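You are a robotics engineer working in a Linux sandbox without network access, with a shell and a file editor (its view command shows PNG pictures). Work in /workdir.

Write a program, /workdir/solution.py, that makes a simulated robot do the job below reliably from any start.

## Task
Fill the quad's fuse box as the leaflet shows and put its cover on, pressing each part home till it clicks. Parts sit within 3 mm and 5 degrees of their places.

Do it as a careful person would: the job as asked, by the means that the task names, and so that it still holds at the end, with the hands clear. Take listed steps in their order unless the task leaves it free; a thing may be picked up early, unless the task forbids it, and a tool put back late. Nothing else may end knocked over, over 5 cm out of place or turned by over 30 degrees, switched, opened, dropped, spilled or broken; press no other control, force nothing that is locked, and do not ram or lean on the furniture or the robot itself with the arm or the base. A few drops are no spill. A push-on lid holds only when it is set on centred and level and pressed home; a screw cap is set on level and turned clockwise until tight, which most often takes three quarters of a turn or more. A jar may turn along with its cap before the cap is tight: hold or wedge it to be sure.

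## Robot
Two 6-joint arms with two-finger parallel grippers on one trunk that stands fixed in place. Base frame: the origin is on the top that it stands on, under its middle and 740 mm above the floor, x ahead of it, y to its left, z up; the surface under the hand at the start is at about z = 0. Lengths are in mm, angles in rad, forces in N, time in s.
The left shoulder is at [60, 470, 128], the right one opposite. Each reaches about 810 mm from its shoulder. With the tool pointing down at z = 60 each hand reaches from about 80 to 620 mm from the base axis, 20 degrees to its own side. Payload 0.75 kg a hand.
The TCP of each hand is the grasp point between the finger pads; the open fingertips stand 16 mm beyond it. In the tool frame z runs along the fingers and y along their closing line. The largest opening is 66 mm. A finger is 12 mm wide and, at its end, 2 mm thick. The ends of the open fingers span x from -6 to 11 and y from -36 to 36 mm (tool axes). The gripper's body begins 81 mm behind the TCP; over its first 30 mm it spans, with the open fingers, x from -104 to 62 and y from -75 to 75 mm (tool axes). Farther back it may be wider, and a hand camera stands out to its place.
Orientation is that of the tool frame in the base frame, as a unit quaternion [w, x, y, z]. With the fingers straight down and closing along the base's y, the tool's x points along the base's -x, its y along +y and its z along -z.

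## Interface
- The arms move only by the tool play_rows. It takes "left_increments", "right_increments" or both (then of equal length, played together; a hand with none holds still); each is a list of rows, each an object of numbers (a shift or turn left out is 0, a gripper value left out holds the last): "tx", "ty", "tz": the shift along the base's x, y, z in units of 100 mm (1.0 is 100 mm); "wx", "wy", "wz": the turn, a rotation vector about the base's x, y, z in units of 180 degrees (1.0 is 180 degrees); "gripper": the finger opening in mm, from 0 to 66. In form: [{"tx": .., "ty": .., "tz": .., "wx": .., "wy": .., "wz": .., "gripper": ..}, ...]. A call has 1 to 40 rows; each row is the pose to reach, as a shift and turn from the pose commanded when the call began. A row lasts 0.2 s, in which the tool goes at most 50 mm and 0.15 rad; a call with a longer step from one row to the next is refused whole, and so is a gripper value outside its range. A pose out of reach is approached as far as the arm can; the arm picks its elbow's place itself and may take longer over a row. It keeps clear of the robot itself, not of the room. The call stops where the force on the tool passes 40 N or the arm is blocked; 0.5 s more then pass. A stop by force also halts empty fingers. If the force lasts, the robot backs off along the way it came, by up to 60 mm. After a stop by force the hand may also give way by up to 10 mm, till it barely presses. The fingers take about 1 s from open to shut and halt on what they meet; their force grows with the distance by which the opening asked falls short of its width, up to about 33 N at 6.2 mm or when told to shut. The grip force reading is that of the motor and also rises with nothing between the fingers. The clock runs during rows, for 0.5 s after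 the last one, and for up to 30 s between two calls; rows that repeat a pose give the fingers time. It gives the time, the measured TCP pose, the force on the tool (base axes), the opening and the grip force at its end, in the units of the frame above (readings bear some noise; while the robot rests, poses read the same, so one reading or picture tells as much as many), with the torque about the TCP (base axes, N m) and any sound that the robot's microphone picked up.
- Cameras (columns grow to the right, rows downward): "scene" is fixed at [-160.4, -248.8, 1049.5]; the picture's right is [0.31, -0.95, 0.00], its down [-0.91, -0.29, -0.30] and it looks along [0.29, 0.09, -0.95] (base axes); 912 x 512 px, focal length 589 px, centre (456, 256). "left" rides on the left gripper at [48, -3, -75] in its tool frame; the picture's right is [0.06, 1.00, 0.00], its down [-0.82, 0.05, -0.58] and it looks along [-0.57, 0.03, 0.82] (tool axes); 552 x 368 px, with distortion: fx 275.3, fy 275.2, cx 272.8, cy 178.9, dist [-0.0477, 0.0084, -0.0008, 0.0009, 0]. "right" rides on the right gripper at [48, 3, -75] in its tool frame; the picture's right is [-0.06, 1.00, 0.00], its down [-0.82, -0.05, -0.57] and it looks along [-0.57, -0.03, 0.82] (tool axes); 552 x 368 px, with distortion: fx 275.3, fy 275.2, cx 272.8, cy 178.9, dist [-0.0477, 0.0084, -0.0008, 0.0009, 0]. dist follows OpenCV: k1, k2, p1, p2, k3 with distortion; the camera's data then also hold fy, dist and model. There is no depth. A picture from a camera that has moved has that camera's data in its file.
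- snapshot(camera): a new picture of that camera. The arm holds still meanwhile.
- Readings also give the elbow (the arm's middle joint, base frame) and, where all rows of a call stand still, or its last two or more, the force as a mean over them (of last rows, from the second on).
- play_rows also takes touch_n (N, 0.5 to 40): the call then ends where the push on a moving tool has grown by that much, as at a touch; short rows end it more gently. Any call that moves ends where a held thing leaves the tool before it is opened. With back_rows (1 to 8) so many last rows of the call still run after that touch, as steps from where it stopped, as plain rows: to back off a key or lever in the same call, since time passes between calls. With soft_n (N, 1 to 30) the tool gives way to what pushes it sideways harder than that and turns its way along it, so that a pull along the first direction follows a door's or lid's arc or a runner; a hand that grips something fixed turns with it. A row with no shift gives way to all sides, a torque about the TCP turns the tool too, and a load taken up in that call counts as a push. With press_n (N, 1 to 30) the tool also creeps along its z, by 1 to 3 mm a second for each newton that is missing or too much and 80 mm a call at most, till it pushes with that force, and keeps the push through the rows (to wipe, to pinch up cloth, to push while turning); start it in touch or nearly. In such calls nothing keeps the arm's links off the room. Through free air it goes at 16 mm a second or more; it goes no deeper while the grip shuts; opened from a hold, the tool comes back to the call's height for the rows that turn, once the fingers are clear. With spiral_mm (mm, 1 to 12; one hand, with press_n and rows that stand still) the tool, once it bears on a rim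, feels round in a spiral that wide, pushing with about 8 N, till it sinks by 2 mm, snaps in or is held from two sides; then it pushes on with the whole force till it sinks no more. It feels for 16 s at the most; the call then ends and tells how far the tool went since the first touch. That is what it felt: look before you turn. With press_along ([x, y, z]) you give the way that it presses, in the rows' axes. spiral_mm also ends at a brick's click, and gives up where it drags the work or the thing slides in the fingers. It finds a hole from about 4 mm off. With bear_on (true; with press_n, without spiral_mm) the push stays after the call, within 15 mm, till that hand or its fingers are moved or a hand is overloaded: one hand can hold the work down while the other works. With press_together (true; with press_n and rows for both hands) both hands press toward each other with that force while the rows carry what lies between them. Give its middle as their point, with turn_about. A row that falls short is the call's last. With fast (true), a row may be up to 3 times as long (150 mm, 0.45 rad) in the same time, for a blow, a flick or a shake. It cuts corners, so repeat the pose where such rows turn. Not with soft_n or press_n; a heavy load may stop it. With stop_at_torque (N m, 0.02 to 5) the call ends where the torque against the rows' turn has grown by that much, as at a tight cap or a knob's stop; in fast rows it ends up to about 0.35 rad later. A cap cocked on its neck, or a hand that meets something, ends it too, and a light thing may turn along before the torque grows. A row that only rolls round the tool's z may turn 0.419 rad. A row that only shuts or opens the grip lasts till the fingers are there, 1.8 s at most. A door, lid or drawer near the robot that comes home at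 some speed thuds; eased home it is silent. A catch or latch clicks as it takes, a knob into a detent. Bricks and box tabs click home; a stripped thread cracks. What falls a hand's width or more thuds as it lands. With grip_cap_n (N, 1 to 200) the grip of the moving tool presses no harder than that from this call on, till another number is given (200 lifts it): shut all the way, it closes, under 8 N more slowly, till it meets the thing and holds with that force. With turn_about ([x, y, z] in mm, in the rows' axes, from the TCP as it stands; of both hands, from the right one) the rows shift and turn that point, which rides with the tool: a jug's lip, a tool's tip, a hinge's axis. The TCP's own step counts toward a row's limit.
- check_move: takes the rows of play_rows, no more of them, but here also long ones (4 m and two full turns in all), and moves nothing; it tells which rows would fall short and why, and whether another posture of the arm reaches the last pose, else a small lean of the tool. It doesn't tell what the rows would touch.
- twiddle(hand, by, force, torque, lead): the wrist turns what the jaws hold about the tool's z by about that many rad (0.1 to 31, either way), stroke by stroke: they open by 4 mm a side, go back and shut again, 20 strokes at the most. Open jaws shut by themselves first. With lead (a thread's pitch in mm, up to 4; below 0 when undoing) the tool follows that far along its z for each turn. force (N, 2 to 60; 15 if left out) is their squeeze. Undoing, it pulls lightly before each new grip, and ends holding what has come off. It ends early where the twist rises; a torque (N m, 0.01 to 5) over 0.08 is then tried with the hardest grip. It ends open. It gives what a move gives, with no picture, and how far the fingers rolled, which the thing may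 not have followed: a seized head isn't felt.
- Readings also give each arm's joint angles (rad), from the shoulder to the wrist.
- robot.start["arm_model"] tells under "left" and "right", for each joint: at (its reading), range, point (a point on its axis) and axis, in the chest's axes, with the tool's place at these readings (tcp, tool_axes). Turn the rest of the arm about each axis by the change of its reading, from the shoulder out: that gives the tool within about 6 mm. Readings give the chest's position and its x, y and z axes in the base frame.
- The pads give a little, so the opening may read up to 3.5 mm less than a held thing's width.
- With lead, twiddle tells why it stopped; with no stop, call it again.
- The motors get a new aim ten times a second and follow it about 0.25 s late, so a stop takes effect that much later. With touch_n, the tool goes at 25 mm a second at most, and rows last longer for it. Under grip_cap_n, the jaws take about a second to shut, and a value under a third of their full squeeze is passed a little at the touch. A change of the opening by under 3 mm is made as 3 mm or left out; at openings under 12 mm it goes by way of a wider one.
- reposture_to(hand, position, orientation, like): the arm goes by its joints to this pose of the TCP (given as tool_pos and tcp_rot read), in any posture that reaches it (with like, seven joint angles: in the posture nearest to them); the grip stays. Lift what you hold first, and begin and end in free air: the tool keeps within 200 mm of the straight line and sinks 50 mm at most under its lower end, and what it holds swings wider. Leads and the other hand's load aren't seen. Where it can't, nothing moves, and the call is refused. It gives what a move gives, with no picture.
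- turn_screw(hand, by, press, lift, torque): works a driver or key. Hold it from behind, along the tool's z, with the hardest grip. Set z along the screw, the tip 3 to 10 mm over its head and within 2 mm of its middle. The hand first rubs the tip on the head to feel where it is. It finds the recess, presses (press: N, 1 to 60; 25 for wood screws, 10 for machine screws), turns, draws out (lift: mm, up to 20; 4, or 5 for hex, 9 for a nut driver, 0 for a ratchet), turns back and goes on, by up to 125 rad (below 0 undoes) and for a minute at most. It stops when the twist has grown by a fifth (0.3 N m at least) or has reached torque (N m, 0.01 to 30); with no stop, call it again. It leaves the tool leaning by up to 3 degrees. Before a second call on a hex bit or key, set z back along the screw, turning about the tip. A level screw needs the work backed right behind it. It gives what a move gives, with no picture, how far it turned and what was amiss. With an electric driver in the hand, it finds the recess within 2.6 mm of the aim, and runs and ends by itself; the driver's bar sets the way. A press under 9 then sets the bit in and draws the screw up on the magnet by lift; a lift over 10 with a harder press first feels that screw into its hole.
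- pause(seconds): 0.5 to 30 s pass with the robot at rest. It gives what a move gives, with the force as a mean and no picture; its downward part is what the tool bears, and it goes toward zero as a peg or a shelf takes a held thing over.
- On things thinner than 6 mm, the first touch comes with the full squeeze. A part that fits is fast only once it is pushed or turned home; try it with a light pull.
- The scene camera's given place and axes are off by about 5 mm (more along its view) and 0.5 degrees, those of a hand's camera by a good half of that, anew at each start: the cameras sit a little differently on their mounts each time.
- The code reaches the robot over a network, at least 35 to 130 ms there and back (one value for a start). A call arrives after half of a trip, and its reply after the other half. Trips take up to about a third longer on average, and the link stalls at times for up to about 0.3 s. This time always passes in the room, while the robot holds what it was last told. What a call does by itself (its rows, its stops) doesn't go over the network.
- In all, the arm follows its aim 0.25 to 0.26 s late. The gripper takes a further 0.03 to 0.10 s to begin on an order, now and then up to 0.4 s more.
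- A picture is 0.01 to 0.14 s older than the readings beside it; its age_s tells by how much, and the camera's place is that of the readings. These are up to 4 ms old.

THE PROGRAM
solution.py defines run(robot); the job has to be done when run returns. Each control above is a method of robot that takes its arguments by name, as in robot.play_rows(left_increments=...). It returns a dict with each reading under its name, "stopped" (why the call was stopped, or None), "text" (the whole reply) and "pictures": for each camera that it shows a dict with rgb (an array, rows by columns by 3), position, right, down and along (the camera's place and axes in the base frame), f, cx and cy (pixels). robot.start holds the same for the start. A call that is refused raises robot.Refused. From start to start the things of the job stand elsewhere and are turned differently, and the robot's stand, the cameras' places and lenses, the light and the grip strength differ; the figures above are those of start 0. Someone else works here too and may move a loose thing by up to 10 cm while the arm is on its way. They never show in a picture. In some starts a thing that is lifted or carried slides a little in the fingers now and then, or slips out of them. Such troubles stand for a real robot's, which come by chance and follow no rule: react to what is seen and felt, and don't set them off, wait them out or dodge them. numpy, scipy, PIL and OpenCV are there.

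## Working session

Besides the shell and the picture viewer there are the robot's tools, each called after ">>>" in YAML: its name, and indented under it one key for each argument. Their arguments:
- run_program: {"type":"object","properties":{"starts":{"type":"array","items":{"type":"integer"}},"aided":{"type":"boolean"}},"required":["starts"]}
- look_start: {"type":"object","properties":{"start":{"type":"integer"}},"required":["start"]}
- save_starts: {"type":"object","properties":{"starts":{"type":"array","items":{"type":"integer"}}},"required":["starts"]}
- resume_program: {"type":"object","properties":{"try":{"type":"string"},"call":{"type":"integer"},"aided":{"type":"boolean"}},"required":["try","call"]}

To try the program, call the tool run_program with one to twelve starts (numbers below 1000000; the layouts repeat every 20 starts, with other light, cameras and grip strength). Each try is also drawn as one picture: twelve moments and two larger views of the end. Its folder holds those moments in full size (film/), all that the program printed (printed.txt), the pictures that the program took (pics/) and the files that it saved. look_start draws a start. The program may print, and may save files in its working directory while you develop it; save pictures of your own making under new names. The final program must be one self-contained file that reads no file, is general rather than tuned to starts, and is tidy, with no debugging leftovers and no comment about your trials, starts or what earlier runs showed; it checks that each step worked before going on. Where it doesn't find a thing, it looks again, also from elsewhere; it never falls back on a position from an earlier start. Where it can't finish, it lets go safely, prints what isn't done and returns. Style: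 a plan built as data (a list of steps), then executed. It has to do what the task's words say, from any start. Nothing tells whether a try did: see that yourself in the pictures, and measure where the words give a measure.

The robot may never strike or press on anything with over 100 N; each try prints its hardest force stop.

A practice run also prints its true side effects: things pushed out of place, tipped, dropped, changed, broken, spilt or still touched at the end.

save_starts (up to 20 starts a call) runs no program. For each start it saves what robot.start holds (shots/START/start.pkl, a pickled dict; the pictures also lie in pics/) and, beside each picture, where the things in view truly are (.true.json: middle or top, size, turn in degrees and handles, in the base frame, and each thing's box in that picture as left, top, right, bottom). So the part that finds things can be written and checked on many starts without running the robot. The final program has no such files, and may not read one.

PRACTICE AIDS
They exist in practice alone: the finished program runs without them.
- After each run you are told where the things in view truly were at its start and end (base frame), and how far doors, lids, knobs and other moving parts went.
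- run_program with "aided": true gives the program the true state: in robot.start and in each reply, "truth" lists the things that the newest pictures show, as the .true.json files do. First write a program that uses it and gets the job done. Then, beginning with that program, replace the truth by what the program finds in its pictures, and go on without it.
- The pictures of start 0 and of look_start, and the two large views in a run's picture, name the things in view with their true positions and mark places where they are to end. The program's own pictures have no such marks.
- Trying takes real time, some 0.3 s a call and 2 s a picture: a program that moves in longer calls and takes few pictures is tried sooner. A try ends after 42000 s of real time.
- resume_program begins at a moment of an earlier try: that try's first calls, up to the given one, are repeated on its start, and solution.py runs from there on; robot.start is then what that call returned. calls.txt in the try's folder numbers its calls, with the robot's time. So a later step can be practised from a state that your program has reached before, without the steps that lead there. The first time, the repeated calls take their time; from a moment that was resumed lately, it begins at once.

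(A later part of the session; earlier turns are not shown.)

```bash
cd /workdir && ls && wc -l src/*.py && cat build.sh && cat src/a_core.py src/b_edges.py
```

```text
__pycache__
armfit.py
armfit2.py
ba0.py
ba1.py
ba2.py
ba3.py
base.py
build.sh
calls.py
col.py
data.py
dbg.py
dev.py
e_work_old.py
ed.py
fin.py
geo.py
kin.py
mont.py
p1.py
p10.py
p2.py
p3.py
p4.py
p5.py
p6.py
p7.py
p8.py
p9.py
pics
replay.py
runs
s1.py
s2.py
s3.py
s4.py
s5.py
s6.py
s7.py
s8.py
shots
slides.py
solution.py
src
src_bak015
src_bak017
src_bak021
src_bak027
src_bak029
start0
t1.py
t10.py
t11.py
t12.py
t13.py
t2.py
t3.py
t4.py
t5.py
t6.py
t7.py
t8.py
t9.py
t_box.py
t_box2.py
t_box3.py
t_chk.py
t_cov.py
t_drop.py
t_feel.py
t_feel2.py
t_feel3.py
t_feel4.py
t_grip.py
t_near.py
t_put.py
t_reach.py
t_redo.py
v
  168 src/a_core.py
  317 src/b_edges.py
  299 src/c_shapes.py
  184 src/d_arm.py
  168 src/e_things.py
  613 src/f_job.py
 1749 total
cd /workdir; if [ "$1" = final ]; then cat src/[a-z]_*.py | grep -v 'self\.note(' > solution.py; else cat src/[a-z]_*.py dbg.py dev.py $1 > solution.py; fi; python -m py_compile solution.py
import contextlib
import copy
import itertools
from collections import namedtuple

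import cv2
import numpy as np
from scipy import optimize, special
from scipy.spatial.transform import Rotation


# ---------------------------------------------------------------- frames

QUARTERS = (0, 90, 180, 270)


def frame(rot=None, pos=(0, 0, 0)):
    out = np.eye(4)
    if rot is not None:
        out[:3, :3] = rot
    out[:3, 3] = pos
    return out


def shift(x=0.0, y=0.0, z=0.0):
    return frame(None, (x, y, z))


def turn(axis, degrees):
    return frame(Rotation.from_euler(axis, degrees, degrees=True).as_matrix())


def inv(pose):
    return frame(pose[:3, :3].T, -pose[:3, :3].T @ pose[:3, 3])


def place(pose, points):
    return np.asarray(points, float) @ pose[:3, :3].T + pose[:3, 3]


def twist(vector):
    """The frame for a shift (first three, mm) and a rotation vector (last three)."""
    return frame(Rotation.from_rotvec(vector[3:]).as_matrix(), vector[:3])


def untwist(pose):
    return np.r_[pose[:3, 3], Rotation.from_matrix(pose[:3, :3]).as_rotvec()]


def heading(pose):
    return np.degrees(np.arctan2(pose[1, 0], pose[0, 0]))


def tilt(pose):
    return np.degrees(np.arccos(np.clip(pose[2, 2], -1, 1)))


def upright(pose, height):
    return shift(pose[0, 3], pose[1, 3], height) @ turn("z", heading(pose))


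def blend(pose, other, share):
    return pose @ twist(share * untwist(inv(pose) @ other))


def grid_of(*axes):
    """All offsets on a grid; each axis is given as its reach and its step."""
    values = [np.arange(-int(reach / step), int(reach / step) + 1) * float(step) for reach, step in axes]
    return np.stack(np.meshgrid(*values, indexing="ij"), -1).reshape(-1, len(axes))


def reading_pose(reply, side):
    w, x, y, z = reply[side + "_tcp_rot"]
    return frame(Rotation.from_quat([x, y, z, w]).as_matrix(), reply[side + "_tool_pos"])


# ---------------------------------------------------------------- pictures

class View:
    """One picture with its lens, the place of its camera as read, and a mask of what to ignore."""

    def __init__(self, picture):
        self.rgb = np.asarray(picture["rgb"], np.float32)
        self.height, self.width = self.rgb.shape[:2]
        self.focal = np.array([picture["f"], picture.get("fy", picture["f"])], float)
        self.centre = np.array([picture["cx"], picture["cy"]], float)
        self.dist = np.array(picture.get("dist", np.zeros(5)), float)
        u, _, vt = np.linalg.svd(np.array([picture["right"], picture["down"], picture["along"]], float).T)
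        self.pose = frame(u @ vt, picture["position"])
        self.mask = np.zeros((self.height, self.width), np.float32)
        self.wood = None

    def without(self, mask):
        other = copy.copy(self)
        other.mask = np.maximum(self.mask, mask)
        return other

    def against(self, wood):
        """The picture with the bench's own tones made known, against which small things are told from their likes."""
        other = copy.copy(self)
        other.wood = wood
        return other

    def pixels(self, points):
        """Where points of the camera's frame lie in the picture."""
        depth = np.maximum(points[..., 2], 1e-3)
        x, y = np.clip(points[..., 0] / depth, -1.6, 1.6), np.clip(points[..., 1] / depth, -1.6, 1.6)
        k1, k2, p1, p2, k3 = self.dist[:5]
        r2 = x * x + y * y
        gain = 1 + r2 * (k1 + r2 * (k2 + r2 * k3))
        bent = np.stack([x * gain + 2 * p1 * x * y + p2 * (r2 + 2 * x * x),
                         y * gain + 2 * p2 * x * y + p1 * (r2 + 2 * y * y)], -1)
        return bent * self.focal + self.centre

    def project(self, pose, points):
        return self.pixels(place(pose, points))

    def rays(self, pixels):
        """Directions in the camera's frame, with a depth of one."""
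        pixels = np.asarray(pixels, float)
        rays = np.concatenate([(pixels - self.centre) / self.focal, np.ones(pixels.shape[:-1] + (1,))], -1)
        for _ in range(8):
            rays[..., :2] += (pixels - self.pixels(rays)) / self.focal
        return rays

    def inside(self, pixels, margin=0):
        return ((pixels >= margin) & (pixels <= np.array([self.width, self.height]) - 1 - margin)).all(-1)


def sample(image, pixels, border=cv2.BORDER_REPLICATE):
    """The image's values at fractional pixels, for any shape of pixel array."""
    flat = np.asarray(pixels, np.float32).reshape(-1, 2)
    count = len(flat)
    grid = np.zeros((-(-max(count, 1) // 1024) * 1024, 2), np.float32)
    grid[:count] = flat
    values = cv2.remap(image, grid.reshape(-1, 1024, 2), None, cv2.INTER_LINEAR, borderMode=border)
    return values.reshape((-1,) + image.shape[2:])[:count].reshape(np.shape(pixels)[:-1] + image.shape[2:])


def vertex(before, peak, after):
    """The offset of a parabola's top from the middle one of three values."""
    bend = np.minimum(before - 2 * peak + after, -1e-9)
    return np.clip(0.5 * (before - after) / bend, -0.5, 0.5)


def misfits(view, pose, marks):
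    return ((view.project(pose, marks[0]) - marks[1]) * marks[2]).sum(-1)


def fit_pose(view, pose, marks, prior, spread, scale):
    """Moves a thing's pose (in the camera's frame) till its points lie on their marks.

    marks holds the points, the pixels where they were seen, the direction along which each was
    measured and its weight. Returns the pose and the misfits in pixels.
    """
    stiffness, steps = np.diag(1 / np.asarray(spread, float)), np.diag([1e-2] * 3 + [1e-4] * 3)
    for _ in range(6):
        error = misfits(view, pose, marks)
        slope = np.stack([(misfits(view, pose @ twist(step), marks) - error) / step.sum() for step in steps], 1)
        trust = np.sqrt(marks[3]) / (1 + (error / scale) ** 2) / max(0.5 * scale, 0.35)
        system = np.vstack([slope * trust[:, None], stiffness])
        wanted = -np.r_[error * trust, stiffness @ untwist(inv(prior) @ pose)]
        pose = pose @ twist(np.linalg.lstsq(system, wanted, rcond=None)[0])
    return pose, misfits(view, pose, marks)


def join(*marks):
    return tuple(np.concatenate(column) for column in zip(*marks))


# ---------------------------------------------------------------- edges of known shapes

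Block = namedtuple("Block", "low high colour skip radius", defaults=[0.0])
PAINT = "top side foot"
BENCH = grid_of((407, 11), (600, 11), (0, 1)) + (253, 0, 0)
REDNESS, YELLOWNESS = np.array([(0.775, -1.225, 0.45), (0.6, 0.4, -1)], np.float32)


def block(x, y, z, colour, skip="", radius=0.0):
    """A cuboid from half widths or ranges; skip names the levels whose edges don't show, radius rounds them."""
    low, high = np.array([(-v, v) if np.isscalar(v) else v for v in (x, y, z)], float).T
    return Block(low, high, colour, skip, radius)


def moved(blocks, x=0.0, y=0.0, z=0.0):
    return [b._replace(low=b.low + (x, y, z), high=b.high + (x, y, z)) for b in blocks]


def solid(blocks):
    return [b for b in blocks if (b.high - b.low).min() > 0.3]


def bounds(blocks):
    return np.min([b.low for b in blocks], 0), np.max([b.high for b in blocks], 0)


def cast(eye, rays, blocks, inset=0.0):
    """How far along each ray the first block lies, which it is, and along which axis its face looks."""
    rays = np.where(np.abs(rays) < 1e-9, 1e-9, rays)
    a = (np.array([b.low for b in blocks]) + inset - eye)[:, None] / rays
    b = (np.array([b.high for b in blocks]) - inset - eye)[:, None] / rays
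    near, leave = np.minimum(a, b), np.maximum(a, b).min(2)
    enter = np.where((near.max(2) < leave) & (leave > 0), near.max(2), np.inf)
    which, index = enter.argmin(0), np.arange(len(rays))
    return enter[which, index], which, near[which, index].argmax(1)


def hidden(eye, points, blocks):
    """Which points lie behind one of the solid blocks, seen from the eye."""
    return cast(eye, points - eye, solid(blocks), 0.08)[0] < 1


def line_points(start, end, step, trim=1.0):
    length = np.linalg.norm(end - start)
    count = max(1, int(round((length - 2 * trim) / step)))
    along = length / 2 + ((np.arange(count) + 0.5) / count - 0.5) * max(length - 2 * trim, 0)
    tangent = (end - start) / length
    return start + along[:, None] * tangent, np.tile(tangent, (count, 1))


def ring(x, y, z, steps=(3, 2), trim=2.5, middle=0.0):
    """Points and directions round a level rectangle."""
    corners = np.array([(x, y, z), (-x, y, z), (-x, -y, z), (x, -y, z)], float) + (middle, 0, 0)
    return join(*[line_points(corners[i], corners[i - 1], steps[i % 2], trim) for i in range(4)])


def block_edges(view, pose, blocks, step):
    """Points and directions of the edges that the camera can see and tell apart."""
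    eye = inv(pose)[:3, 3]
    found = [(np.zeros((0, 3)),) * 3]
    for low, high, _, skip, radius in blocks:
        ends = np.array([low, high])
        for axis, i, j in itertools.product(range(3), (0, 1), (0, 1)):
            a, b = [k for k in range(3) if k != axis]
            level = "side" if axis == 2 else ("foot", "top")[j]
            if level in skip or high[axis] - low[axis] < 1.5:
                continue
            start, end = low.copy(), high.copy()
            start[a] = end[a] = ends[i, a]
            start[b] = end[b] = ends[j, b]
            facing = [(eye[a] - start[a]) * (2 * i - 1) > 0, (eye[b] - start[b]) * (2 * j - 1) > 0]
            if not any(facing) or (radius and all(facing)):
                continue
            spots, ways = line_points(start, end, step, 1 + radius)
            corner = np.zeros(3)
            corner[[a, b]] = 2 * i - 1, 2 * j - 1
            outward = np.cross(ways[0], eye - start)
            rounding = radius * (outward * np.sign(outward @ corner) / np.linalg.norm(outward) - corner)
            if all(facing):
                here = view.project(pose, spots)
                along = view.project(pose, spots + ways) - here
                along /= np.linalg.norm(along, axis=1, keepdims=True) + 1e-9
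                keep = np.ones(len(spots), bool)
                for k, side in ((a, i), (b, j)):
                    across = spots.copy()
                    across[:, k] = ends[1 - side, k]
                    gap = view.project(pose, across) - here
                    keep &= np.abs(gap[:, 0] * along[:, 1] - gap[:, 1] * along[:, 0]) > 3.5
                spots, ways = spots[keep], ways[keep]
            found.append((spots, ways, spots + rounding))
    sharp, tangents, points = join(*found)
    keep = ~hidden(eye, sharp, blocks)
    return points[keep], tangents[keep]


def edge_frames(view, pose, points, tangents):
    here = view.project(pose, points)
    along = view.project(pose, points + 0.5 * tangents) - here
    size = np.linalg.norm(along, axis=1, keepdims=True) + 1e-9
    along = along / size
    return here, along, np.c_[-along[:, 1], along[:, 0]], 2 * size[:, 0]


def edge_marks(view, pose, edges, reach, floor=4.0, sort="step"):
    """Looks across each edge point for the nearest "step" in colour, "rise" in light or thin "red" line."""
    points, tangents = edges
    here, along, normal, size = edge_frames(view, pose, points, tangents)
    keep = view.inside(here, 3) & (place(pose, points)[:, 2] > 15) & (size > 0.35) & (sample(view.mask, here) < 0.5)
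    points, here, along, normal = points[keep], here[keep], along[keep], normal[keep]
    offsets = np.arange(-reach - 0.5, reach + 0.6, 0.5)
    span = np.arange(-5.5, 5.6) if sort == "red" else np.arange(-2.5, 2.6)

    def profile(across):
        grid = here[:, None, None] + (offsets + across)[:, None, None] * normal[:, None, None]
        return sample(view.rgb, grid + span[:, None] * along[:, None, None]).mean(2)

    if sort == "red":
        steep = ((profile(-1) + profile(0) + profile(1)) / 3 - (profile(-4) + profile(4)) / 2) @ REDNESS
    else:
        change = (profile(1) + profile(0.5) - profile(-0.5) - profile(-1)) / 2
        steep = change.sum(2) / np.sqrt(3) if sort == "rise" else np.linalg.norm(change, axis=2)
    middle = steep[:, 1:-1]
    peaks = (middle >= steep[:, :-2]) & (middle > steep[:, 2:]) & (middle > floor)
    merit = peaks * np.sqrt(np.abs(middle)) * np.exp(-0.5 * (offsets[1:-1] / (0.6 * reach)) ** 2)
    rows, best = np.arange(len(points)), merit.argmax(1) + 1
    found = offsets[best] + 0.5 * vertex(steep[rows, best - 1], steep[rows, best], steep[rows, best + 1])
    weights = peaks.any(1) * np.clip(steep[rows, best] / (4 * floor), 0, 1)
    return points, here + found[:, None] * normal, normal, weights


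def support(marks, misfit, within=1.0):
    """The share of the points looked for that were found where the fitted pose puts them."""
    return float(((marks[3] > 0) & (np.abs(misfit) < within)).sum() / max(len(misfit), 1))


def closeness(marks, misfit):
    """Like the support, but faint marks and those that lie a little off count less."""
    return float((marks[3] / (1 + (misfit / 0.6) ** 2)).sum() / max(len(misfit), 1))


# ---------------------------------------------------------------- colours of known shapes

def tones(rgb):
    """Brightness and two colour contrasts, on a scale where light and colour cast only add a constant."""
    axes = np.array([(0.2, 0.2, 0.2), (1, -1, 0), (0.5, 0.5, -1)], np.float32)
    return np.log(np.asarray(rgb, np.float32) + 12) @ axes.T


def beside(shown, wood):
    """Tones by how much greyer or yellower than the bench they are, which shadows don't change."""
    return np.clip(shown - wood, (0, 0, -0.25), (0, 0, 0.3)).astype(np.float32)


def bench_tones(view):
    pixels = view.project(inv(view.pose), BENCH)
    shown = tones(sample(view.rgb, pixels)[view.inside(pixels) & (sample(view.mask, pixels) < 0.5)])
    return np.median(shown[shown[:, 2] > np.percentile(shown[:, 2], 25)], 0)


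def bareness(view, points):
    """For points of the base's frame: 1 where bare bench shows behind them, -1 where a thing does, else 0."""
    pixels = view.project(inv(view.pose), points)
    shown = tones(sample(cv2.GaussianBlur(view.rgb, (0, 0), 1.5), pixels)) - bench_tones(view)
    bare = np.linalg.norm(shown * (0.2, 1.4, 1), axis=-1) < 0.12
    return np.where(bare, 1, -1) * view.inside(pixels) * (sample(view.mask, pixels) < 0.5)


def blurred(values, weight, sigma):
    """Blurs the values where they have weight; the blurred weight is the last channel."""
    both = cv2.GaussianBlur(np.dstack([values * weight[..., None], weight]).astype(np.float32), (0, 0), sigma)
    both[..., :-1] /= both[..., -1:] + 1e-4
    return both


def skin(eye, blocks, blur):
    """Points all over a shape as seen from the eye, and the blurred tones that they should show."""
    low, high = bounds(blocks)
    corners = np.array(list(itertools.product(*zip(low, high))))
    corners[:, 2] = np.minimum(corners[:, 2], eye[2] - 30)
    spread = (eye + (corners - eye) * (eye[2] / (eye[2] - corners[:, 2:])))[:, :2]
    step = max(blur / 3, 0.8)
    xs, ys = (np.arange(max(a, c - 40), min(b, d + 40), step)
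              for a, b, c, d in zip(spread.min(0), spread.max(0), low, high))
    if eye[2] < 10 or min(len(xs), len(ys)) < 2:
        return np.zeros((2, 0, 3))
    grid = np.stack(np.meshgrid(xs, ys, [0.0], indexing="ij"), -1)[:, :, 0]
    rays = grid.reshape(-1, 3) - eye
    depth, which, axis = join(*[cast(eye, some, blocks) for some in np.array_split(rays, 1 + len(rays) // 1000)])
    colours = np.array([b.colour or (np.nan,) * 3 for b in blocks], float)[which]
    known = np.isfinite(depth) & np.isfinite(colours[:, 0])
    shown = np.nan_to_num(tones(np.where(axis[:, None] == 2, colours, 0.68 * np.maximum(colours - (15, 22, 32), 0))))
    wanted = blurred(shown.reshape(grid.shape), known.reshape(grid.shape[:2]) * 1.0, blur / step).reshape(-1, 4)
    keep = known & (wanted[:, 3] > 0.7)
    return eye + depth[keep, None] * rays[keep], wanted[keep, :3]


def likeness(view, image, poses, points, wanted):
    """For each pose, from -1 to 1, how like the wanted tones the picture is. Hidden points count against it."""
    scores = []
    if view.wood is not None:
        wanted = beside(wanted, tones(WOOD))
    lens = np.array([(view.focal[0], 0, view.centre[0]), (0, view.focal[1], view.centre[1]), (0, 0, 1)])
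    points = np.c_[points, np.ones(len(points))].astype(np.float32).T
    for part in np.array_split((lens @ poses[:, :3]).astype(np.float32), 1 + len(poses) // 2000):
        rays = part @ points
        depth = np.maximum(rays[:, 2], 1e-3)
        values = cv2.remap(image, rays[:, 0] / depth, rays[:, 1] / depth, cv2.INTER_LINEAR)
        weight = values[..., 3]
        total = weight.sum(1) + 1e-3
        seen = values[..., :3] * weight[..., None]
        a, b = np.einsum("nmc->nc", seen), weight @ wanted
        both = np.einsum("nmc,mc->n", seen, wanted) - (a * b).sum(1) / total
        power = (np.einsum("nmc,nmc->n", seen, values[..., :3]) + weight @ (wanted ** 2).sum(1)
                 - (a * a + b * b - (view.wood is not None) * (a - b) ** 2).sum(1) / total)
        scores.append(2 * both / (power + (len(wanted) - total) * wanted.var(0).sum() * 0.5))
    return np.concatenate(scores)


def plain(view, sigma):
    """The picture's tones without the lens's distortion, blurred."""
    grid = np.stack(np.meshgrid(np.arange(view.width), np.arange(view.height)), -1)
    pixels = view.pixels(np.dstack([(grid - view.centre) / view.focal, np.ones(grid.shape[:2])]))
    free = sample(1 - view.mask, pixels, cv2.BORDER_CONSTANT)
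    shown = tones(view.rgb) if view.wood is None else beside(tones(view.rgb), view.wood)
    out = blurred(sample(shown, pixels), free, sigma)
    out[..., 3] = free
    return out


def twists(vectors):
    poses = np.tile(np.eye(4), (len(vectors), 1, 1))
    poses[:, :3, :3], poses[:, :3, 3] = Rotation.from_rotvec(vectors[:, 3:]).as_matrix(), vectors[:, :3]
    return poses


def climb(pose, spread, blurs, scorer_for):
    """Searches about that spread round a pose for the best score, from coarse to fine."""
    dice, spread = np.random.default_rng(0), np.asarray(spread, float)
    mean, scatter, score = np.zeros(6), np.eye(6), -1.0
    for blur in blurs:
        scorer = scorer_for(pose @ twist(mean * spread), blur)
        if scorer is None:
            return pose, -1.0
        for _ in range(5):
            tries = np.r_[[mean], dice.multivariate_normal(mean, scatter, 450)]
            scores = scorer(pose @ twists(tries * spread))
            elite = tries[np.argsort(0.002 * (tries ** 2).sum(1) - scores)[:40]]
            scatter = 0.25 * scatter + 0.75 * (elite - mean).T @ (elite - mean) / len(elite)
            mean, score = elite.mean(0), scores.max()
        scatter = scatter + 0.007 * np.eye(6)
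    return pose @ twist(mean * spread), float(score)


def colour_scorer(view, pose, blocks, blur):
    """A function that scores poses near this one by a shape's colours, if enough of it is in view."""
    points, wanted = skin(inv(pose)[:3, 3], blocks, blur)
    pixels = view.project(pose, points)
    keep = np.flatnonzero(view.inside(pixels) & (sample(view.mask, pixels) < 0.5))
    if len(keep) < 60:
        return None
    keep = np.random.default_rng(0).permutation(keep)[:900]
    image = plain(view, blur * view.focal[0] / max(np.median(place(pose, points[keep])[:, 2]), 40))
    return lambda poses: likeness(view, image, poses, points[keep], wanted[keep])


def match(view, pose, blocks, spread, blurs=(6, 3, 1.5)):
    """Finds the pose, within about that spread, at which a shape's colours fit the picture best."""
    return climb(pose, spread, blurs, lambda best, blur: colour_scorer(view, best, blocks, blur))


def match_lines(view, pose, spread, points, hue):
    """Finds the pose, within about that spread, that puts these points on thin lines of that hue."""
    tinged = view.rgb @ hue
    ridge = cv2.GaussianBlur(tinged, (0, 0), 1.5) - cv2.GaussianBlur(tinged, (0, 0), 5)
    ridge = np.clip(ridge * 60 / view.rgb.mean(), 0, 1 if hue is REDNESS else 5)

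    def scorer_for(best, blur):
        pixels = view.project(best, points)
        shown = points[view.inside(pixels, 8) & (sample(view.mask, pixels) < 0.5)]
        image = cv2.GaussianBlur(ridge / max(ridge.max(), 1), (0, 0), blur) * max(1, blur / 2)

        def scorer(poses):
            moved_points = shown @ poses[:, :3, :3].transpose(0, 2, 1) + poses[:, None, :3, 3]
            return sample(image, view.pixels(moved_points), cv2.BORDER_CONSTANT).mean(1)

        return scorer if len(shown) >= 20 else None

    return climb(pose, spread, (7, 4, 1.5), scorer_for)[0]


def fitness(view, pose, blocks):
    scorer = colour_scorer(view, pose, blocks, 2)
    return float(scorer(pose[None])[0]) if scorer else -1.0


def sweep(view, blocks, height, turns, count=3):
    """The likeliest few places for a shape that stands anywhere on the bench, in the camera's frame."""
    spots = BENCH + (0, 0, height)
    seen = place(inv(view.pose), spots)
    spots = spots[view.inside(view.pixels(seen)) & (seen[:, 2] > 50) & (np.abs(seen[:, :2]).max(1) < 1.2 * seen[:, 2])]
    if len(spots) == 0:
        return []
    points, wanted = skin(np.array([0, 0, 5000.0]), blocks, 6)
    keep = np.random.default_rng(0).permutation(len(points))[:160]
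    image = plain(view, 5 * view.focal[0] / np.median(place(inv(view.pose), spots)[:, 2]))
    vectors = np.zeros((len(spots) * len(turns), 6))
    vectors[:, :3], vectors[:, 5] = np.repeat(spots, len(turns), 0), np.tile(np.radians(turns), len(spots))
    poses = inv(view.pose) @ twists(vectors)
    scores, found = likeness(view, image, poses, points[keep], wanted[keep]), []
    for _ in range(count):
        best = scores.argmax()
        found.append(poses[best])
        same = np.linalg.norm(vectors[:, :2] - vectors[best, :2], axis=1) < 40
        scores[same & (np.cos(vectors[:, 5] - vectors[best, 5]) > 0)] = -1
    return found
```

```bash
cd /workdir && cat src/c_shapes.py src/d_arm.py
```

```text
# ---------------------------------------------------------------- the things' shapes

WOOD, TAN, STEEL, BLACK = (145, 122, 92), (168, 125, 72), (120, 115, 106), (66, 63, 61)
BRASS, PAPER, GLASS = (150, 122, 68), (215, 205, 190), (127, 123, 115)
GREY, GOLD = (151, 149, 150), (135, 102, 40)
COLOURS = {"red": (184, 60, 57), "yellow": (232, 190, 60), "blue": (77, 105, 173),
           "orange": (245, 135, 65), "green": (78, 157, 85), "white": (240, 228, 205)}


def bench(x, y, z, colour=WOOD):
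    return [block(x, y, (z - 0.1, z), colour, PAINT)]


# The box's frame lies in the middle of its top, with the label row on its -x side.
FUSE_WAYS = {"red": 71.0, "yellow": 53.0, "blue": 35.0, "orange": 17.0, "green": -1.0}
RELAY_WAYS = (-29.0, -63.0)
LEDGE, PLATE, BOX_HEIGHT, RACK_HEIGHT, COVER_HEIGHT = 18.0, 30.0, 33.0, 19.0, 46.5
RELAY_PINS = ((-7.95, 0, 4.6, 2.05), (0, 8.4, 4.6, 2.05), (0, -8.4, 4.6, 2.05), (8.55, 0, 2.05, 4.6))
SLOTS = np.array([(x, y, 5.4, 2.05) for y in FUSE_WAYS.values() for x in (-8.5, 8.5)]
                 + [(x, y + dy, a, b) for y in RELAY_WAYS for x, dy, a, b in RELAY_PINS])
SLOT_RIMS = np.concatenate([ring(a - 0.5, b - 0.5, 0, (2, 2), 0, x)[0] + (0, y, 0) for x, y, a, b in SLOTS])
BOX = ([block(22, 84, (-LEDGE, 0), BLACK, "foot"), block(24.8, 86.5, (-PLATE, -LEDGE), BLACK, "top side"),
        block((-47, 45.4), 107.4, (-BOX_HEIGHT, -PLATE), STEEL, PAINT)] + bench(62, 115, -BOX_HEIGHT)
       + [block((-41.7, -28), (y - 8, y + 8), (-PLATE, 0.1 - PLATE), COLOURS[name], "foot")
          for name, y in FUSE_WAYS.items()]
       + [block((-39.8, -29.9), (y - 15.5, y + 15.5), (-PLATE, 0.1 - PLATE), PAPER, "foot") for y in RELAY_WAYS]
       + [block((x - a + rim, x + a - rim), (y - b + rim, y + b - rim), (0, 0.01 + rim / 100), colour, PAINT)
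          for x, y, a, b in SLOTS for rim, colour in ((0, BRASS), (1.05, (45, 35, 20)))])


# A part's frame lies in the middle of its body's underside, so that it meets the way's when home.
def fuse(colour):
    return [block(14.55, 4.4, (18.9, 21.4), colour, "foot side"), block(14.4, 3.35, (0, 18.9), colour, "top")]


BLADES = [block((x - 4, x + 4), 0.4, (-12.7, 0), STEEL, "top") for x in (-8.5, 8.5)]
RELAY = [block(14, 14, (2.4, 25), GREY, "foot", 1.3), block(14, 14, (0, 2.4), BLACK, PAINT),
         block((-12.5, -8.9), 11.1, (25, 25.1), PAPER, PAINT)]
# The relay's white stripe and both borders of its black base, each with its lighter side to the right.
RELAY_LINES = join(ring(1.8, 11.1, 25, (2, 0.5), 0.9, -10.7),
                   *[line_points(np.array([-x * side, 14 * side, z]), np.array([x * side, 14 * side, z]), 2)
                     for side in (-1, 1) for x, z in ((12, 2.4), (-12, 0))])
# The ways in which a dropped relay rests, with the height of its frame; on its side its pins point along y.
Rest = namedtuple("Rest", "blocks height standing")
ON_PINS = Rest(RELAY + bench(36, 36, -11), 11, True)
ON_RACK = Rest(RELAY + bench(24, 40, -11, TAN), 11 + RACK_HEIGHT, True)
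ON_HEAD = Rest([block(14, 14, (0, 22.6), GREY, "top", 1.3), block(14, 14, (22.6, 25), BLACK, "foot side")]
               + [block((x - 1.2, x + 1.2), (y - 1.2, y + 1.2), (25, 36), GOLD, PAINT) for x, y, _, _ in RELAY_PINS]
               + bench(27, 27, 0), 0, False)
ON_SIDE = Rest([block(14, (-12.5, 10.1), (0, 28), GREY, "", 1.3), block(14, (10.1, 12.5), (0, 28), BLACK, PAINT),
                block(10, (12.5, 23.5), (8, 20), GOLD, PAINT)] + bench(27, 27, 0), 0, False)


def seated(body):
    """A part among others in the box: its top is lit and its sides lie in the shade."""
    low, high, colour, _, radius = body[0]
    dark = tuple(0.35 * np.array(colour) + 0.65 * np.array(BLACK))
    return [Block(low * (1, 1, 0), high, dark, "foot side", radius),
            Block(np.r_[low[:2], high[2]], high + (0, 0, 0.01), colour, PAINT)] + body[2:]


FUSE_RACK = [block(24, 116, (-RACK_HEIGHT, 0), TAN, "foot side")] + bench(48, 128, -RACK_HEIGHT)
RELAY_RACK = [block(24, 51, (-RACK_HEIGHT, 0), TAN, "foot side")] + bench(42, 66, -RACK_HEIGHT)
FUSE_PLACES, RELAY_PLACES = (-100, -60, -20, 20, 60, 100), (-29, 29)
COVER = [block(25, 87, (0, COVER_HEIGHT), GLASS)]
CROWN, RIM = ring(25, 87, COVER_HEIGHT), ring(25.3, 88, 2)

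# The middle between the fingertips' ends, in the tool's frame.
TIP = shift(3.65, 0, 16.2)
DOWN = frame(np.diag([-1.0, 1.0, -1.0]))


def finger_outline(side, opening):
    """Tip corners and a far point on each long edge of a finger, in the frame of the tips."""
    points = np.array([(11.05, 14.7, -30.2), (4.95, 1.9, 0), (4.95, -0.1, 0), (-4.95, -0.1, 0), (-15.75, 2.9, -30.2)])
    points[:, 1] = side * (points[:, 1] + opening / 2)
    return points


def finger_mask(view, tips, opening, grow=3):
    mask = np.zeros((view.height, view.width), np.float32)
    for side in (-1, 1):
        outer, a, b, c, inner = finger_outline(side, opening)
        line = np.array([a + 1.6 * (outer - a), outer, (a + outer) / 2, a, b, c, inner, c + 1.8 * (inner - c)])
        pixels = view.project(tips, line)
        edge = 0 if side < 0 else view.width
        corners = np.r_[pixels, [(pixels[-1, 0], view.height), (edge, view.height), (edge, pixels[0, 1])]]
        cv2.fillPoly(mask, [np.round(corners).astype(np.int32)], 1.0)
    return cv2.dilate(mask, np.ones((2 * grow + 1, 2 * grow + 1), np.uint8))


def find_fingers(view, guess, opening):
    """The frame of the fingertips as this camera sees it, and how well it fits."""
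    lines, signs = [], []
    for side in (-1, 1):
        outer, a, b, c, inner = finger_outline(side, opening)
        for start, end, sign in ((b, c, 1), (a, outer, -1), (c, inner, 1)):
            lines.append(line_points(start, start + 0.9 * (end - start), 2.0, 1.2))
            signs += [sign * side] * len(lines[-1][0])
    edges = join(*lines)
    outward = 2 * edge_frames(view, guess, *edges)[2] * np.array(signs)[:, None]
    light = np.log(cv2.GaussianBlur(view.rgb.mean(2), (0, 0), 1.2) + 10)
    offsets = grid_of((11, 0.8), (8, 0.8), (13, 1))
    pixels = view.project(guess, edges[0] + offsets[:, None])
    score = np.minimum(sample(light, pixels + outward) - sample(light, pixels - outward), 0.5).sum(1)
    pose = guess @ shift(*offsets[score.argmax()])
    for reach in (4, 2):
        marks = edge_marks(view, pose, edges, reach, floor=2.5)
        pose, misfit = fit_pose(view, pose, marks, guess, [6, 6, 6, 0.003, 0.003, 0.003], reach / 3)
    return pose, support(marks, misfit, 0.7)


def slot_marks(view, pose, reach, blocks):
    """Finds the brass rim of each free slot near the place where the box's pose puts it."""
    light = view.rgb[..., 0] * 0.7 + view.rgb[..., 1] * 0.3
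    eye, found = inv(pose)[:3, 3], []

    def window(half):
        return np.stack(np.meshgrid(np.arange(-half[0], half[0] + 0.1, 0.5),
                                    np.arange(-half[1], half[1] + 0.1, 0.5)), -1)

    def patch(local, size, soft):
        return np.prod(special.erf((size - local) / soft) + special.erf((size + local) / soft), -1) / 4

    for x, y, a, b in SLOTS:
        corners = np.array([(x + i * (a + 0.8), y + j * (b + 0.8), 0) for i in (-1, 0, 1) for j in (-1, 1)])
        if hidden(eye, corners, blocks).any() or sample(view.mask, view.project(pose, corners)).max() > 0.5:
            continue
        centre, along_x, along_y = view.project(pose, [(x, y, 0), (x + 1, y, 0), (x, y + 1, 0)])
        stretch = np.c_[along_x - centre, along_y - centre]
        half = np.ceil(np.abs(stretch) @ [a + 1.3, b + 1.3] + 1).astype(int)
        if not view.inside(np.array([centre - half, centre + half])).all() or abs(np.linalg.det(stretch)) < 0.3:
            continue
        back = np.linalg.inv(stretch)
        local, soft, size = window(half) @ back.T, 1.06 * np.linalg.norm(back, axis=1), np.array([a, b])
        template = (patch(local, size, soft) - 1.65 * patch(local, size - 1.05, soft)).astype(np.float32)
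        score = cv2.matchTemplate(sample(light, centre + window(half + reach)), template, cv2.TM_CCOEFF_NORMED)
        i, j = np.add(np.unravel_index(score[1:-1, 1:-1].argmax(), np.subtract(score.shape, 2)), 1)
        top = np.array([j + vertex(*score[i, j - 1:j + 2]), i + vertex(*score[i - 1:i + 2, j])])
        found.append((x, y, 0, *(centre + top / 2 - reach), 6 * score[i, j] ** 4 * (score[i, j] > 0.6)))
    found = np.repeat(np.array(found).reshape(-1, 6), 2, 0)
    return found[:, :3], found[:, 3:5], np.tile(np.eye(2), (len(found) // 2, 1)), found[:, 5]


def track(view, pose, prior, spread, blocks, slots=False):
    """Fits a shape's edges to a picture, from a pose that is a few pixels off. Gives their support too."""
    for reach in (5, 3, 2):
        marks = edge_marks(view, pose, block_edges(view, pose, blocks, 2.2), reach)
        if slots:
            marks = join(marks, slot_marks(view, pose, reach, blocks))
        pose, misfit = fit_pose(view, pose, marks, prior, spread, reach / 3)
    return pose, support(marks, misfit)


def track_part(view, pose, prior, spread, blocks):
    """Fits a fuse or a relay in the fingers; a relay's own markings count double, as no background spoils them."""
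    for reach in (5, 3, 2):
        marks = edge_marks(view, pose, block_edges(view, pose, blocks, 2.2), reach)
        if blocks[0] is RELAY[0]:
            shown = ~hidden(inv(pose)[:3, 3], RELAY_LINES[0], blocks)
            lines = edge_marks(view, pose, [column[shown] for column in RELAY_LINES], reach, 8, "rise")
            marks = join(marks, lines, lines)
        pose, misfit = fit_pose(view, pose, marks, prior, spread, reach / 3)
    return pose, closeness(marks, misfit)


def tint(view, colour):
    """For each pixel, from 0 to 1, how well it has the hue of that strong colour."""
    seen, wanted = tones(view.rgb)[..., 1:] @ (1, 1j), tones(colour)[1:] @ (1, 1j)
    ratio = seen / wanted
    return (np.clip((ratio.real - 0.4) / 0.35, 0, 1) * np.exp(-(np.angle(ratio) / 0.45) ** 4)).astype(np.float32)


def outlined(view, pose, blocks, tinted):
    """How well, up to 1, a shape's outline has its own colour just inside and another just outside."""
    here, _, normal, _ = edge_frames(view, pose, *block_edges(view, pose, blocks, 1.5))
    sides = here + np.array([-2.5, 2.5])[:, None, None] * normal
    inward = np.diff(sample(shade(view, pose, blocks, 0), sides), axis=0)[0]
    keep = (np.abs(inward) > 0.8) & (sample(view.mask, sides).max(0) < 0.5)
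    return float((inward * np.diff(sample(tinted, sides), axis=0)[0])[keep].sum() / max(keep.sum(), 1))


def find_held(view, prior, pad, body, extras):
    """Finds a fuse or relay that may have slid, or tipped about the pads. Gives the fit's merit too."""
    narrow, wide = (0.5, 1.5, 1.5, 0.04, 0.005, 0.005), (1, 6, 6, 0.12, 0.012, 0.012)
    tinted = None if body is RELAY else tint(view, body[0].colour)

    def fit(start, spread):
        pose, merit = track_part(view, start, prior, spread, body + extras)
        if tinted is not None:
            merit = (merit + outlined(view, pose, body, tinted)) / 2
        return merit + 0.04 * (spread is narrow) - 0.25 * abs(untwist(inv(prior) @ pose)[3]), merit, pose

    fits = [fit(prior, narrow)]
    for reach, enough in ((1, 0.78), (2, 0.64), (3, 0.55)):
        if max(one[1] for one in fits) < enough:
            offsets = grid_of((2 * reach, 2), (3 * reach, 3), (7 * reach, 7))
            for y, z, degrees in offsets[np.abs(offsets / (2, 3, 7)).max(1) == reach]:
                fits.append(fit(prior @ shift(*(pad + (0, y, z))) @ turn("x", degrees) @ shift(*-pad), wide))
    return max(fits, key=lambda one: one[0])[:0:-1]


def striped(view, pose, plain_at=(-5, 10.7)):
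    """Whether the relay's white stripe, which marks its key, stands out from these other places on its top."""
    spots = grid_of((1, 1), (8, 1), (0, 1)) + np.array([[(x, 0, 25)] for x in (-10.7, *plain_at)])
    stripe, *others = np.median(sample(view.rgb, view.project(pose, spots)), (1, 2))
    return stripe > 1.15 * max(others) and min(others) > max(max(others) / 1.2, np.median(view.rgb[view.mask < 0.5]) / 2)


def fit_stray(view, pose, prior, spread, rest):
    """Fits a dropped relay, all of which has to show. Gives the merit too, which is above zero for a true fit."""
    pose, share = track(view, pose, prior, spread, rest.blocks)
    pixels = view.project(pose, block_edges(view, pose, rest.blocks, 2)[0])
    shown = view.inside(pixels) & (sample(view.mask, pixels) < 0.5)
    if shown.sum() <= 0.8 * len(shown) or rest.standing and not striped(view, pose):
        return pose, -1.0
    grey = np.clip(beside(tones(view.rgb), view.wood)[..., 2] / -0.12, 0, 1)
    merit = share + 2 * fitness(view, pose, rest.blocks) + 0.5 * outlined(view, pose, rest.blocks[:2], grey)
    if rest.standing:
        pose = track_part(view, pose, prior, spread, RELAY)[0]
    return pose, merit - (2.3 if rest is ON_SIDE else 2.15)


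def find_strays(view):
    """What may be dropped relays in a picture, best first: the merit, the way of resting and the pose of each."""
    view, found, spread = view.against(bench_tones(view)), [], (6, 6, 10, 0.05, 0.05, 0.3)
    rays = view.rays(np.stack(np.meshgrid(np.arange(view.width), np.arange(view.height)), -1)) @ view.pose[:3, :3].T
    view = view.without((np.hypot(rays[..., 0], rays[..., 1]) > -1.5 * rays[..., 2]).astype(np.float32))
    for rest, turns in ((ON_SIDE, 360), (ON_HEAD, 90), (ON_PINS, 90), (ON_RACK, 180)):
        for pose in sweep(view, rest.blocks, rest.height, range(0, turns, 18), 5):
            rough = match(view, pose, rest.blocks, spread, (4, 2, 1.2))[0]
            starts = [rough @ turn("z", degrees) for degrees in QUARTERS]
            pose, merit = max((fit_stray(view, start, start, spread, rest) for start in starts), key=lambda fit: fit[1])
            if merit > -0.1:
                found.append((merit, rest, pose))
    return sorted(found, key=lambda one: -one[0])


def glare(view):
    """A mask of the spots where the clear cover mirrors a lamp."""
    light = view.rgb.min(2)
    return cv2.dilate((light > max(205, 1.7 * np.median(light))).astype(np.float32), np.ones((9, 9), np.uint8))


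def match_rim(view, pose, spread):
    """Poses within about that spread that put the cover's red rim on thin red lines; the rim leaves its roll open."""
    best = match_lines(view, pose, spread, RIM[0], REDNESS)
    return [best @ turn("y", degrees) for degrees in (0, -2, 2, -4, 4, -6, 6)]


def track_cover(view, pose, prior, spread, rim=True):
    """Fits the cover by its top's edges and its rim; the support is that of the worse of the two."""
    view = view.without(glare(view))
    for reach in (5, 4, 2.5):
        sets = [edge_marks(view, pose, CROWN, reach, 1.8)] + [edge_marks(view, pose, RIM, reach, 0.6, "red")] * rim
        pose, misfit = fit_pose(view, pose, join(*sets), prior, spread, reach / 3)
    return pose, min(map(support, sets, np.split(misfit, [len(sets[0][0])])))


def find_held_cover(view, prior):
    """Finds the cover in the fingers, where it may have slid down. Gives the fit's merit too."""
    pose, merit = track_cover(view, prior, prior, (0.5, 1.5, 1.5, 0.04, 0.005, 0.005))
    fits, wide = [(merit + 0.04, pose)], (2, 6, 6, 0.12, 0.04, 0.012)
    for slide in (0, 7, 14):
        if slide == 0 or max(one[0] for one in fits) < 0.9:
            starts = match_rim(view, prior @ shift(z=-slide), wide)
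            fits += [track_cover(view, start, prior, wide)[::-1] for start in starts]
    return max(fits, key=lambda one: one[0])[::-1]


def through_cover(view, pose):
    """The picture of what lies under the cover, with its haze taken out."""
    clear = view.without(np.maximum(glare(view), 1 - shade(view, pose, [block(20, 84, (46, COVER_HEIGHT), None)], 0)))
    haze = np.median(view.rgb[clear.mask < 0.5], 0) if clear.mask.min() < 0.5 else 0
    clear.rgb = np.clip((view.rgb - haze) * 2.5 + 0.8 * haze, 0, 255).astype(np.float32)
    return clear


def read_colours(view, pose):
    """Tells which fuse stands at each place of the rack, and how far the worst is from its colour."""
    spots = grid_of((9, 1.5), (2, 1), (0, 1)) + np.array([(0, y, 21.4) for y in FUSE_PLACES])[:, None]
    pixels = view.project(pose, spots)
    if not view.inside(pixels).all() or sample(view.mask, pixels).max() > 0.5:
        return None, np.inf
    seen, known = tones(np.median(sample(view.rgb, pixels), 1)), tones(list(COLOURS.values()))
    cost = (((seen - seen.mean(0))[:, None] - (known - known.mean(0))) ** 2).sum(2)
    places, names = optimize.linear_sum_assignment(cost)
    return {FUSE_PLACES[i]: list(COLOURS)[j] for i, j in zip(places, names)}, np.sqrt(cost[places, names].max())


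def shade(view, pose, blocks, grow=2):
    """A mask of what these blocks cover."""
    mask = np.zeros((view.height, view.width), np.float32)
    for low, high, *_ in blocks:
        pixels = view.project(pose, list(itertools.product(*zip(low, high))))
        cv2.fillConvexPoly(mask, cv2.convexHull(np.round(pixels).astype(np.int32)), 1.0)
    return cv2.dilate(mask, np.ones((2 * grow + 1, 2 * grow + 1), np.uint8))


# ---------------------------------------------------------------- the arms

class Stuck(Exception):
    """A step didn't work out."""


class Slipped(Stuck):
    """The part has left the fingers."""


class Lost(Stuck):
    """A thing isn't where it was thought to be."""

    def __init__(self, thing):
        super().__init__(f"the {thing.name} isn't where it was seen")
        self.thing = thing


def between(start, goal):
    """The shift and the turn, in the base's axes, that lead from one pose to another."""
    return np.r_[goal[:3, 3] - start[:3, 3], Rotation.from_matrix(goal[:3, :3] @ start[:3, :3].T).as_rotvec()]


def advanced(pose, way):
    return frame(Rotation.from_rotvec(way[3:]).as_matrix() @ pose[:3, :3], pose[:3, 3] + way[:3])


def row_of(way):
    return dict(zip(("tx", "ty", "tz", "wx", "wy", "wz"), (way / np.repeat([100, np.pi], 3)).tolist()))


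class Hand:
    """One arm, steered in joint space so that the friction's dead band can be allowed for.

    All poses are in the frame of the readings; `tips` is where the hand's camera sees the
    fingertips, in the tool's frame, so that fingers and things share the camera's errors.
    """

    GIVE = np.array([2.5, 2.5, 2.0, 3.0, 3.0, 3.0]) / 1e6  # rad for each N mm on a joint

    def __init__(self, robot, side):
        self.robot, self.side, start = robot, side, robot.start
        model = start["arm_model"][side]
        chest = frame(np.array(start["chest axes"]).T, start["chest position"])
        self.used = [i for i, axis in enumerate(model["axis"]) if np.linalg.norm(axis) > 0.5]
        axes = np.array(model["axis"])[self.used] @ chest[:3, :3].T
        self.axes = axes / np.linalg.norm(axes, axis=1, keepdims=True)
        self.pivots = place(chest, np.array(model["point"])[self.used])
        self.zero = np.array(model["at"])[self.used]
        self.rest = chest @ frame(Rotation.from_matrix(np.array(model["tool_axes"]).T).as_matrix(), model["tcp"])
        self.shoulder = self.pivots[1]
        self.outward = np.sign(self.shoulder[1])
        self.take(start)
        self.command, self.slack = self.pose, np.zeros(6)
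        view = View(start["pictures"][side])
        self.mount, self.looks = inv(view.pose) @ self.pose, 0
        self.seen_tips = find_fingers(view, self.mount @ TIP, self.opening)[0]
        self.least_opening, self.touching, self.clicked = 0.0, False, False

    @property
    def tips(self):
        return inv(self.mount) @ self.seen_tips

    def take(self, reply):
        self.reply = reply
        self.pose = reading_pose(reply, self.side)
        self.opening = reply[self.side + "_opening"]
        self.force = np.array(reply.get(self.side + "_mean force", reply[self.side + "_force"]), float)
        self.joints = self.solve(self.pose, np.array(reply[self.side + "_joint angles"])[self.used])

    def chain(self, joints):
        """The tool's pose at these joint angles and its Jacobian."""
        pose, lines = np.eye(4), []
        turns = Rotation.from_rotvec(self.axes * (joints - self.zero)[:, None]).as_matrix()
        for axis, pivot, rot in zip(self.axes, self.pivots, turns):
            lines.append((pose[:3, :3] @ axis, place(pose, pivot)))
            pose = pose @ frame(rot, pivot - rot @ pivot)
        pose = pose @ self.rest
        axes, pivots = np.array(lines).transpose(1, 0, 2)
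        return pose, np.c_[np.cross(axes, pose[:3, 3] - pivots), axes].T

    def solve(self, pose, joints):
        scale = np.repeat([1, 200], 3)
        for _ in range(30):
            now, jacobian = self.chain(joints)
            error, jacobian = between(now, pose) * scale, jacobian * scale[:, None]
            if np.abs(error).max() < 0.005:
                break
            step = np.linalg.solve(jacobian.T @ jacobian + 4 * np.eye(6), jacobian.T @ error)
            joints = joints + step / max(1, np.abs(step).max() / 0.3)
        return joints

    def reaches(self, *poses, spare=20):
        """Whether the arm reaches these poses, even if they lie that much nearer or farther."""
        rows = []
        for pose, extra in itertools.product(poses, (-spare, spare)):
            away = pose[:2, 3] - self.shoulder[:2]
            rows.append(row_of(between(self.command, shift(*(extra * away / np.linalg.norm(away))) @ pose)))
        return "would fall short" not in self.robot.check_move(**{self.side + "_increments": rows})["text"]

    def band(self, joints):
        """How far friction keeps each joint behind its command."""
        wrist = place(self.chain(joints)[0], (0, 0, -150))
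        reach = np.linalg.norm((wrist - self.shoulder)[:2])
        return np.array([2.6, 4 + 0.029 * reach, 6, 2, 2.5, 3.5]) / 1000

    def play(self, commands, grip=None, slack=None):
        """Plays commanded poses as rows; a stop is a fault unless a touch is expected."""
        path, lag = [], self.lag
        self.slack = self.slack if slack is None else slack
        for last, command in zip([self.command] + commands, commands):
            way = between(last, command)
            count = int(max(np.linalg.norm(way[:3]) / 48, np.linalg.norm(way[3:]) / 0.14)) + 1
            path += [advanced(last, way * part) for part in np.arange(1, count + 1) / count]
        while path:
            rows = [row_of(between(self.command, pose)) for pose in path[:40]]
            if grip is not None:
                rows[0]["gripper"] = float(grip)
            self.take(self.robot.play_rows(**{self.side + "_increments": rows}))
            self.command, path, stopped = path[len(rows) - 1], path[40:], self.reply["stopped"]
            self.clicked |= any(sound in str(self.reply.get("heard")) for sound in ("snap", "click"))
            if stopped:
                self.command, self.slack, path = self.pose, np.zeros(6), []
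            elif "out of reach" in self.reply["text"]:
                self.command, self.slack, path = advanced(self.pose, lag), np.zeros(6), []
            if self.opening < self.least_opening:
                self.least_opening = 0.0
                raise Slipped("it slipped out of the fingers")
            if stopped and not self.touching:
                raise Stuck(stopped)

    @property
    def lag(self):
        """How far the tool is behind its command, friction aside."""
        return between(self.chain(self.joints + self.slack)[0], self.command)

    def follow(self, poses, grip=None, push=(0, 0, 0)):
        """Takes the tool through these poses, each joint led by its dead band, adding a push in N."""
        joints, slack, commands = self.joints, self.slack, []
        give = self.GIVE * (self.chain(joints)[1][:3].T @ push)
        for pose in poses:
            goal = self.solve(pose, joints)
            moving = ((goal - joints) * slack > 0) | (np.abs(goal - joints) > 0.0008)
            slack = np.where(moving, np.sign(goal - joints) * self.band(goal), slack)
            joints = np.where(moving, goal, joints)
            commands.append(advanced(self.chain(joints + slack + give)[0], self.lag))
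        self.play(commands, grip, slack)

    def move(self, goal, grip=None, pace=35.0):
        """A straight move that eases in and out."""
        start, way = self.pose, between(self.pose, goal)
        count = min(30, int(np.ceil(1.5 * max(np.linalg.norm(way[:3]) / pace, np.linalg.norm(way[3:]) / 0.11))) + 1)
        parts = np.arange(1, count + 1) / count
        self.follow([advanced(start, way * part ** 2 * (3 - 2 * part)) for part in parts], grip)

    def settle(self, goal, within, below=1.5, tries=5):
        """Moves to the goal till the fingertips are that near to it, sideways and in height."""
        for _ in range(tries):
            self.move(goal, pace=15)
            miss = (self.pose @ self.tips - goal @ self.tips)[:3, 3]
            if np.linalg.norm(miss[:2]) < within and abs(miss[2]) < below:
                break
        if np.linalg.norm(miss) > 6 + within + below:
            raise Stuck("the hand doesn't get there")

    def relax(self, lag):
        """Stays in place and stops pushing; lag is what it was in free air."""
        self.play([advanced(self.pose, lag)] * 2, slack=np.zeros(6))

    def grip(self, opening):
        self.least_opening = 0.0
        self.play([self.command], opening)

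    def look(self):
        """Takes a picture; the tool's place in the camera's frame is the mean over all of them."""
        view = View(self.robot.snapshot(camera=self.side)["pictures"][self.side])
        self.looks += 1
        self.mount = blend(self.mount, inv(view.pose) @ self.pose, 1 / self.looks)
        return view

    def fingers(self, view):
        return finger_mask(view, self.seen_tips, self.opening)
```

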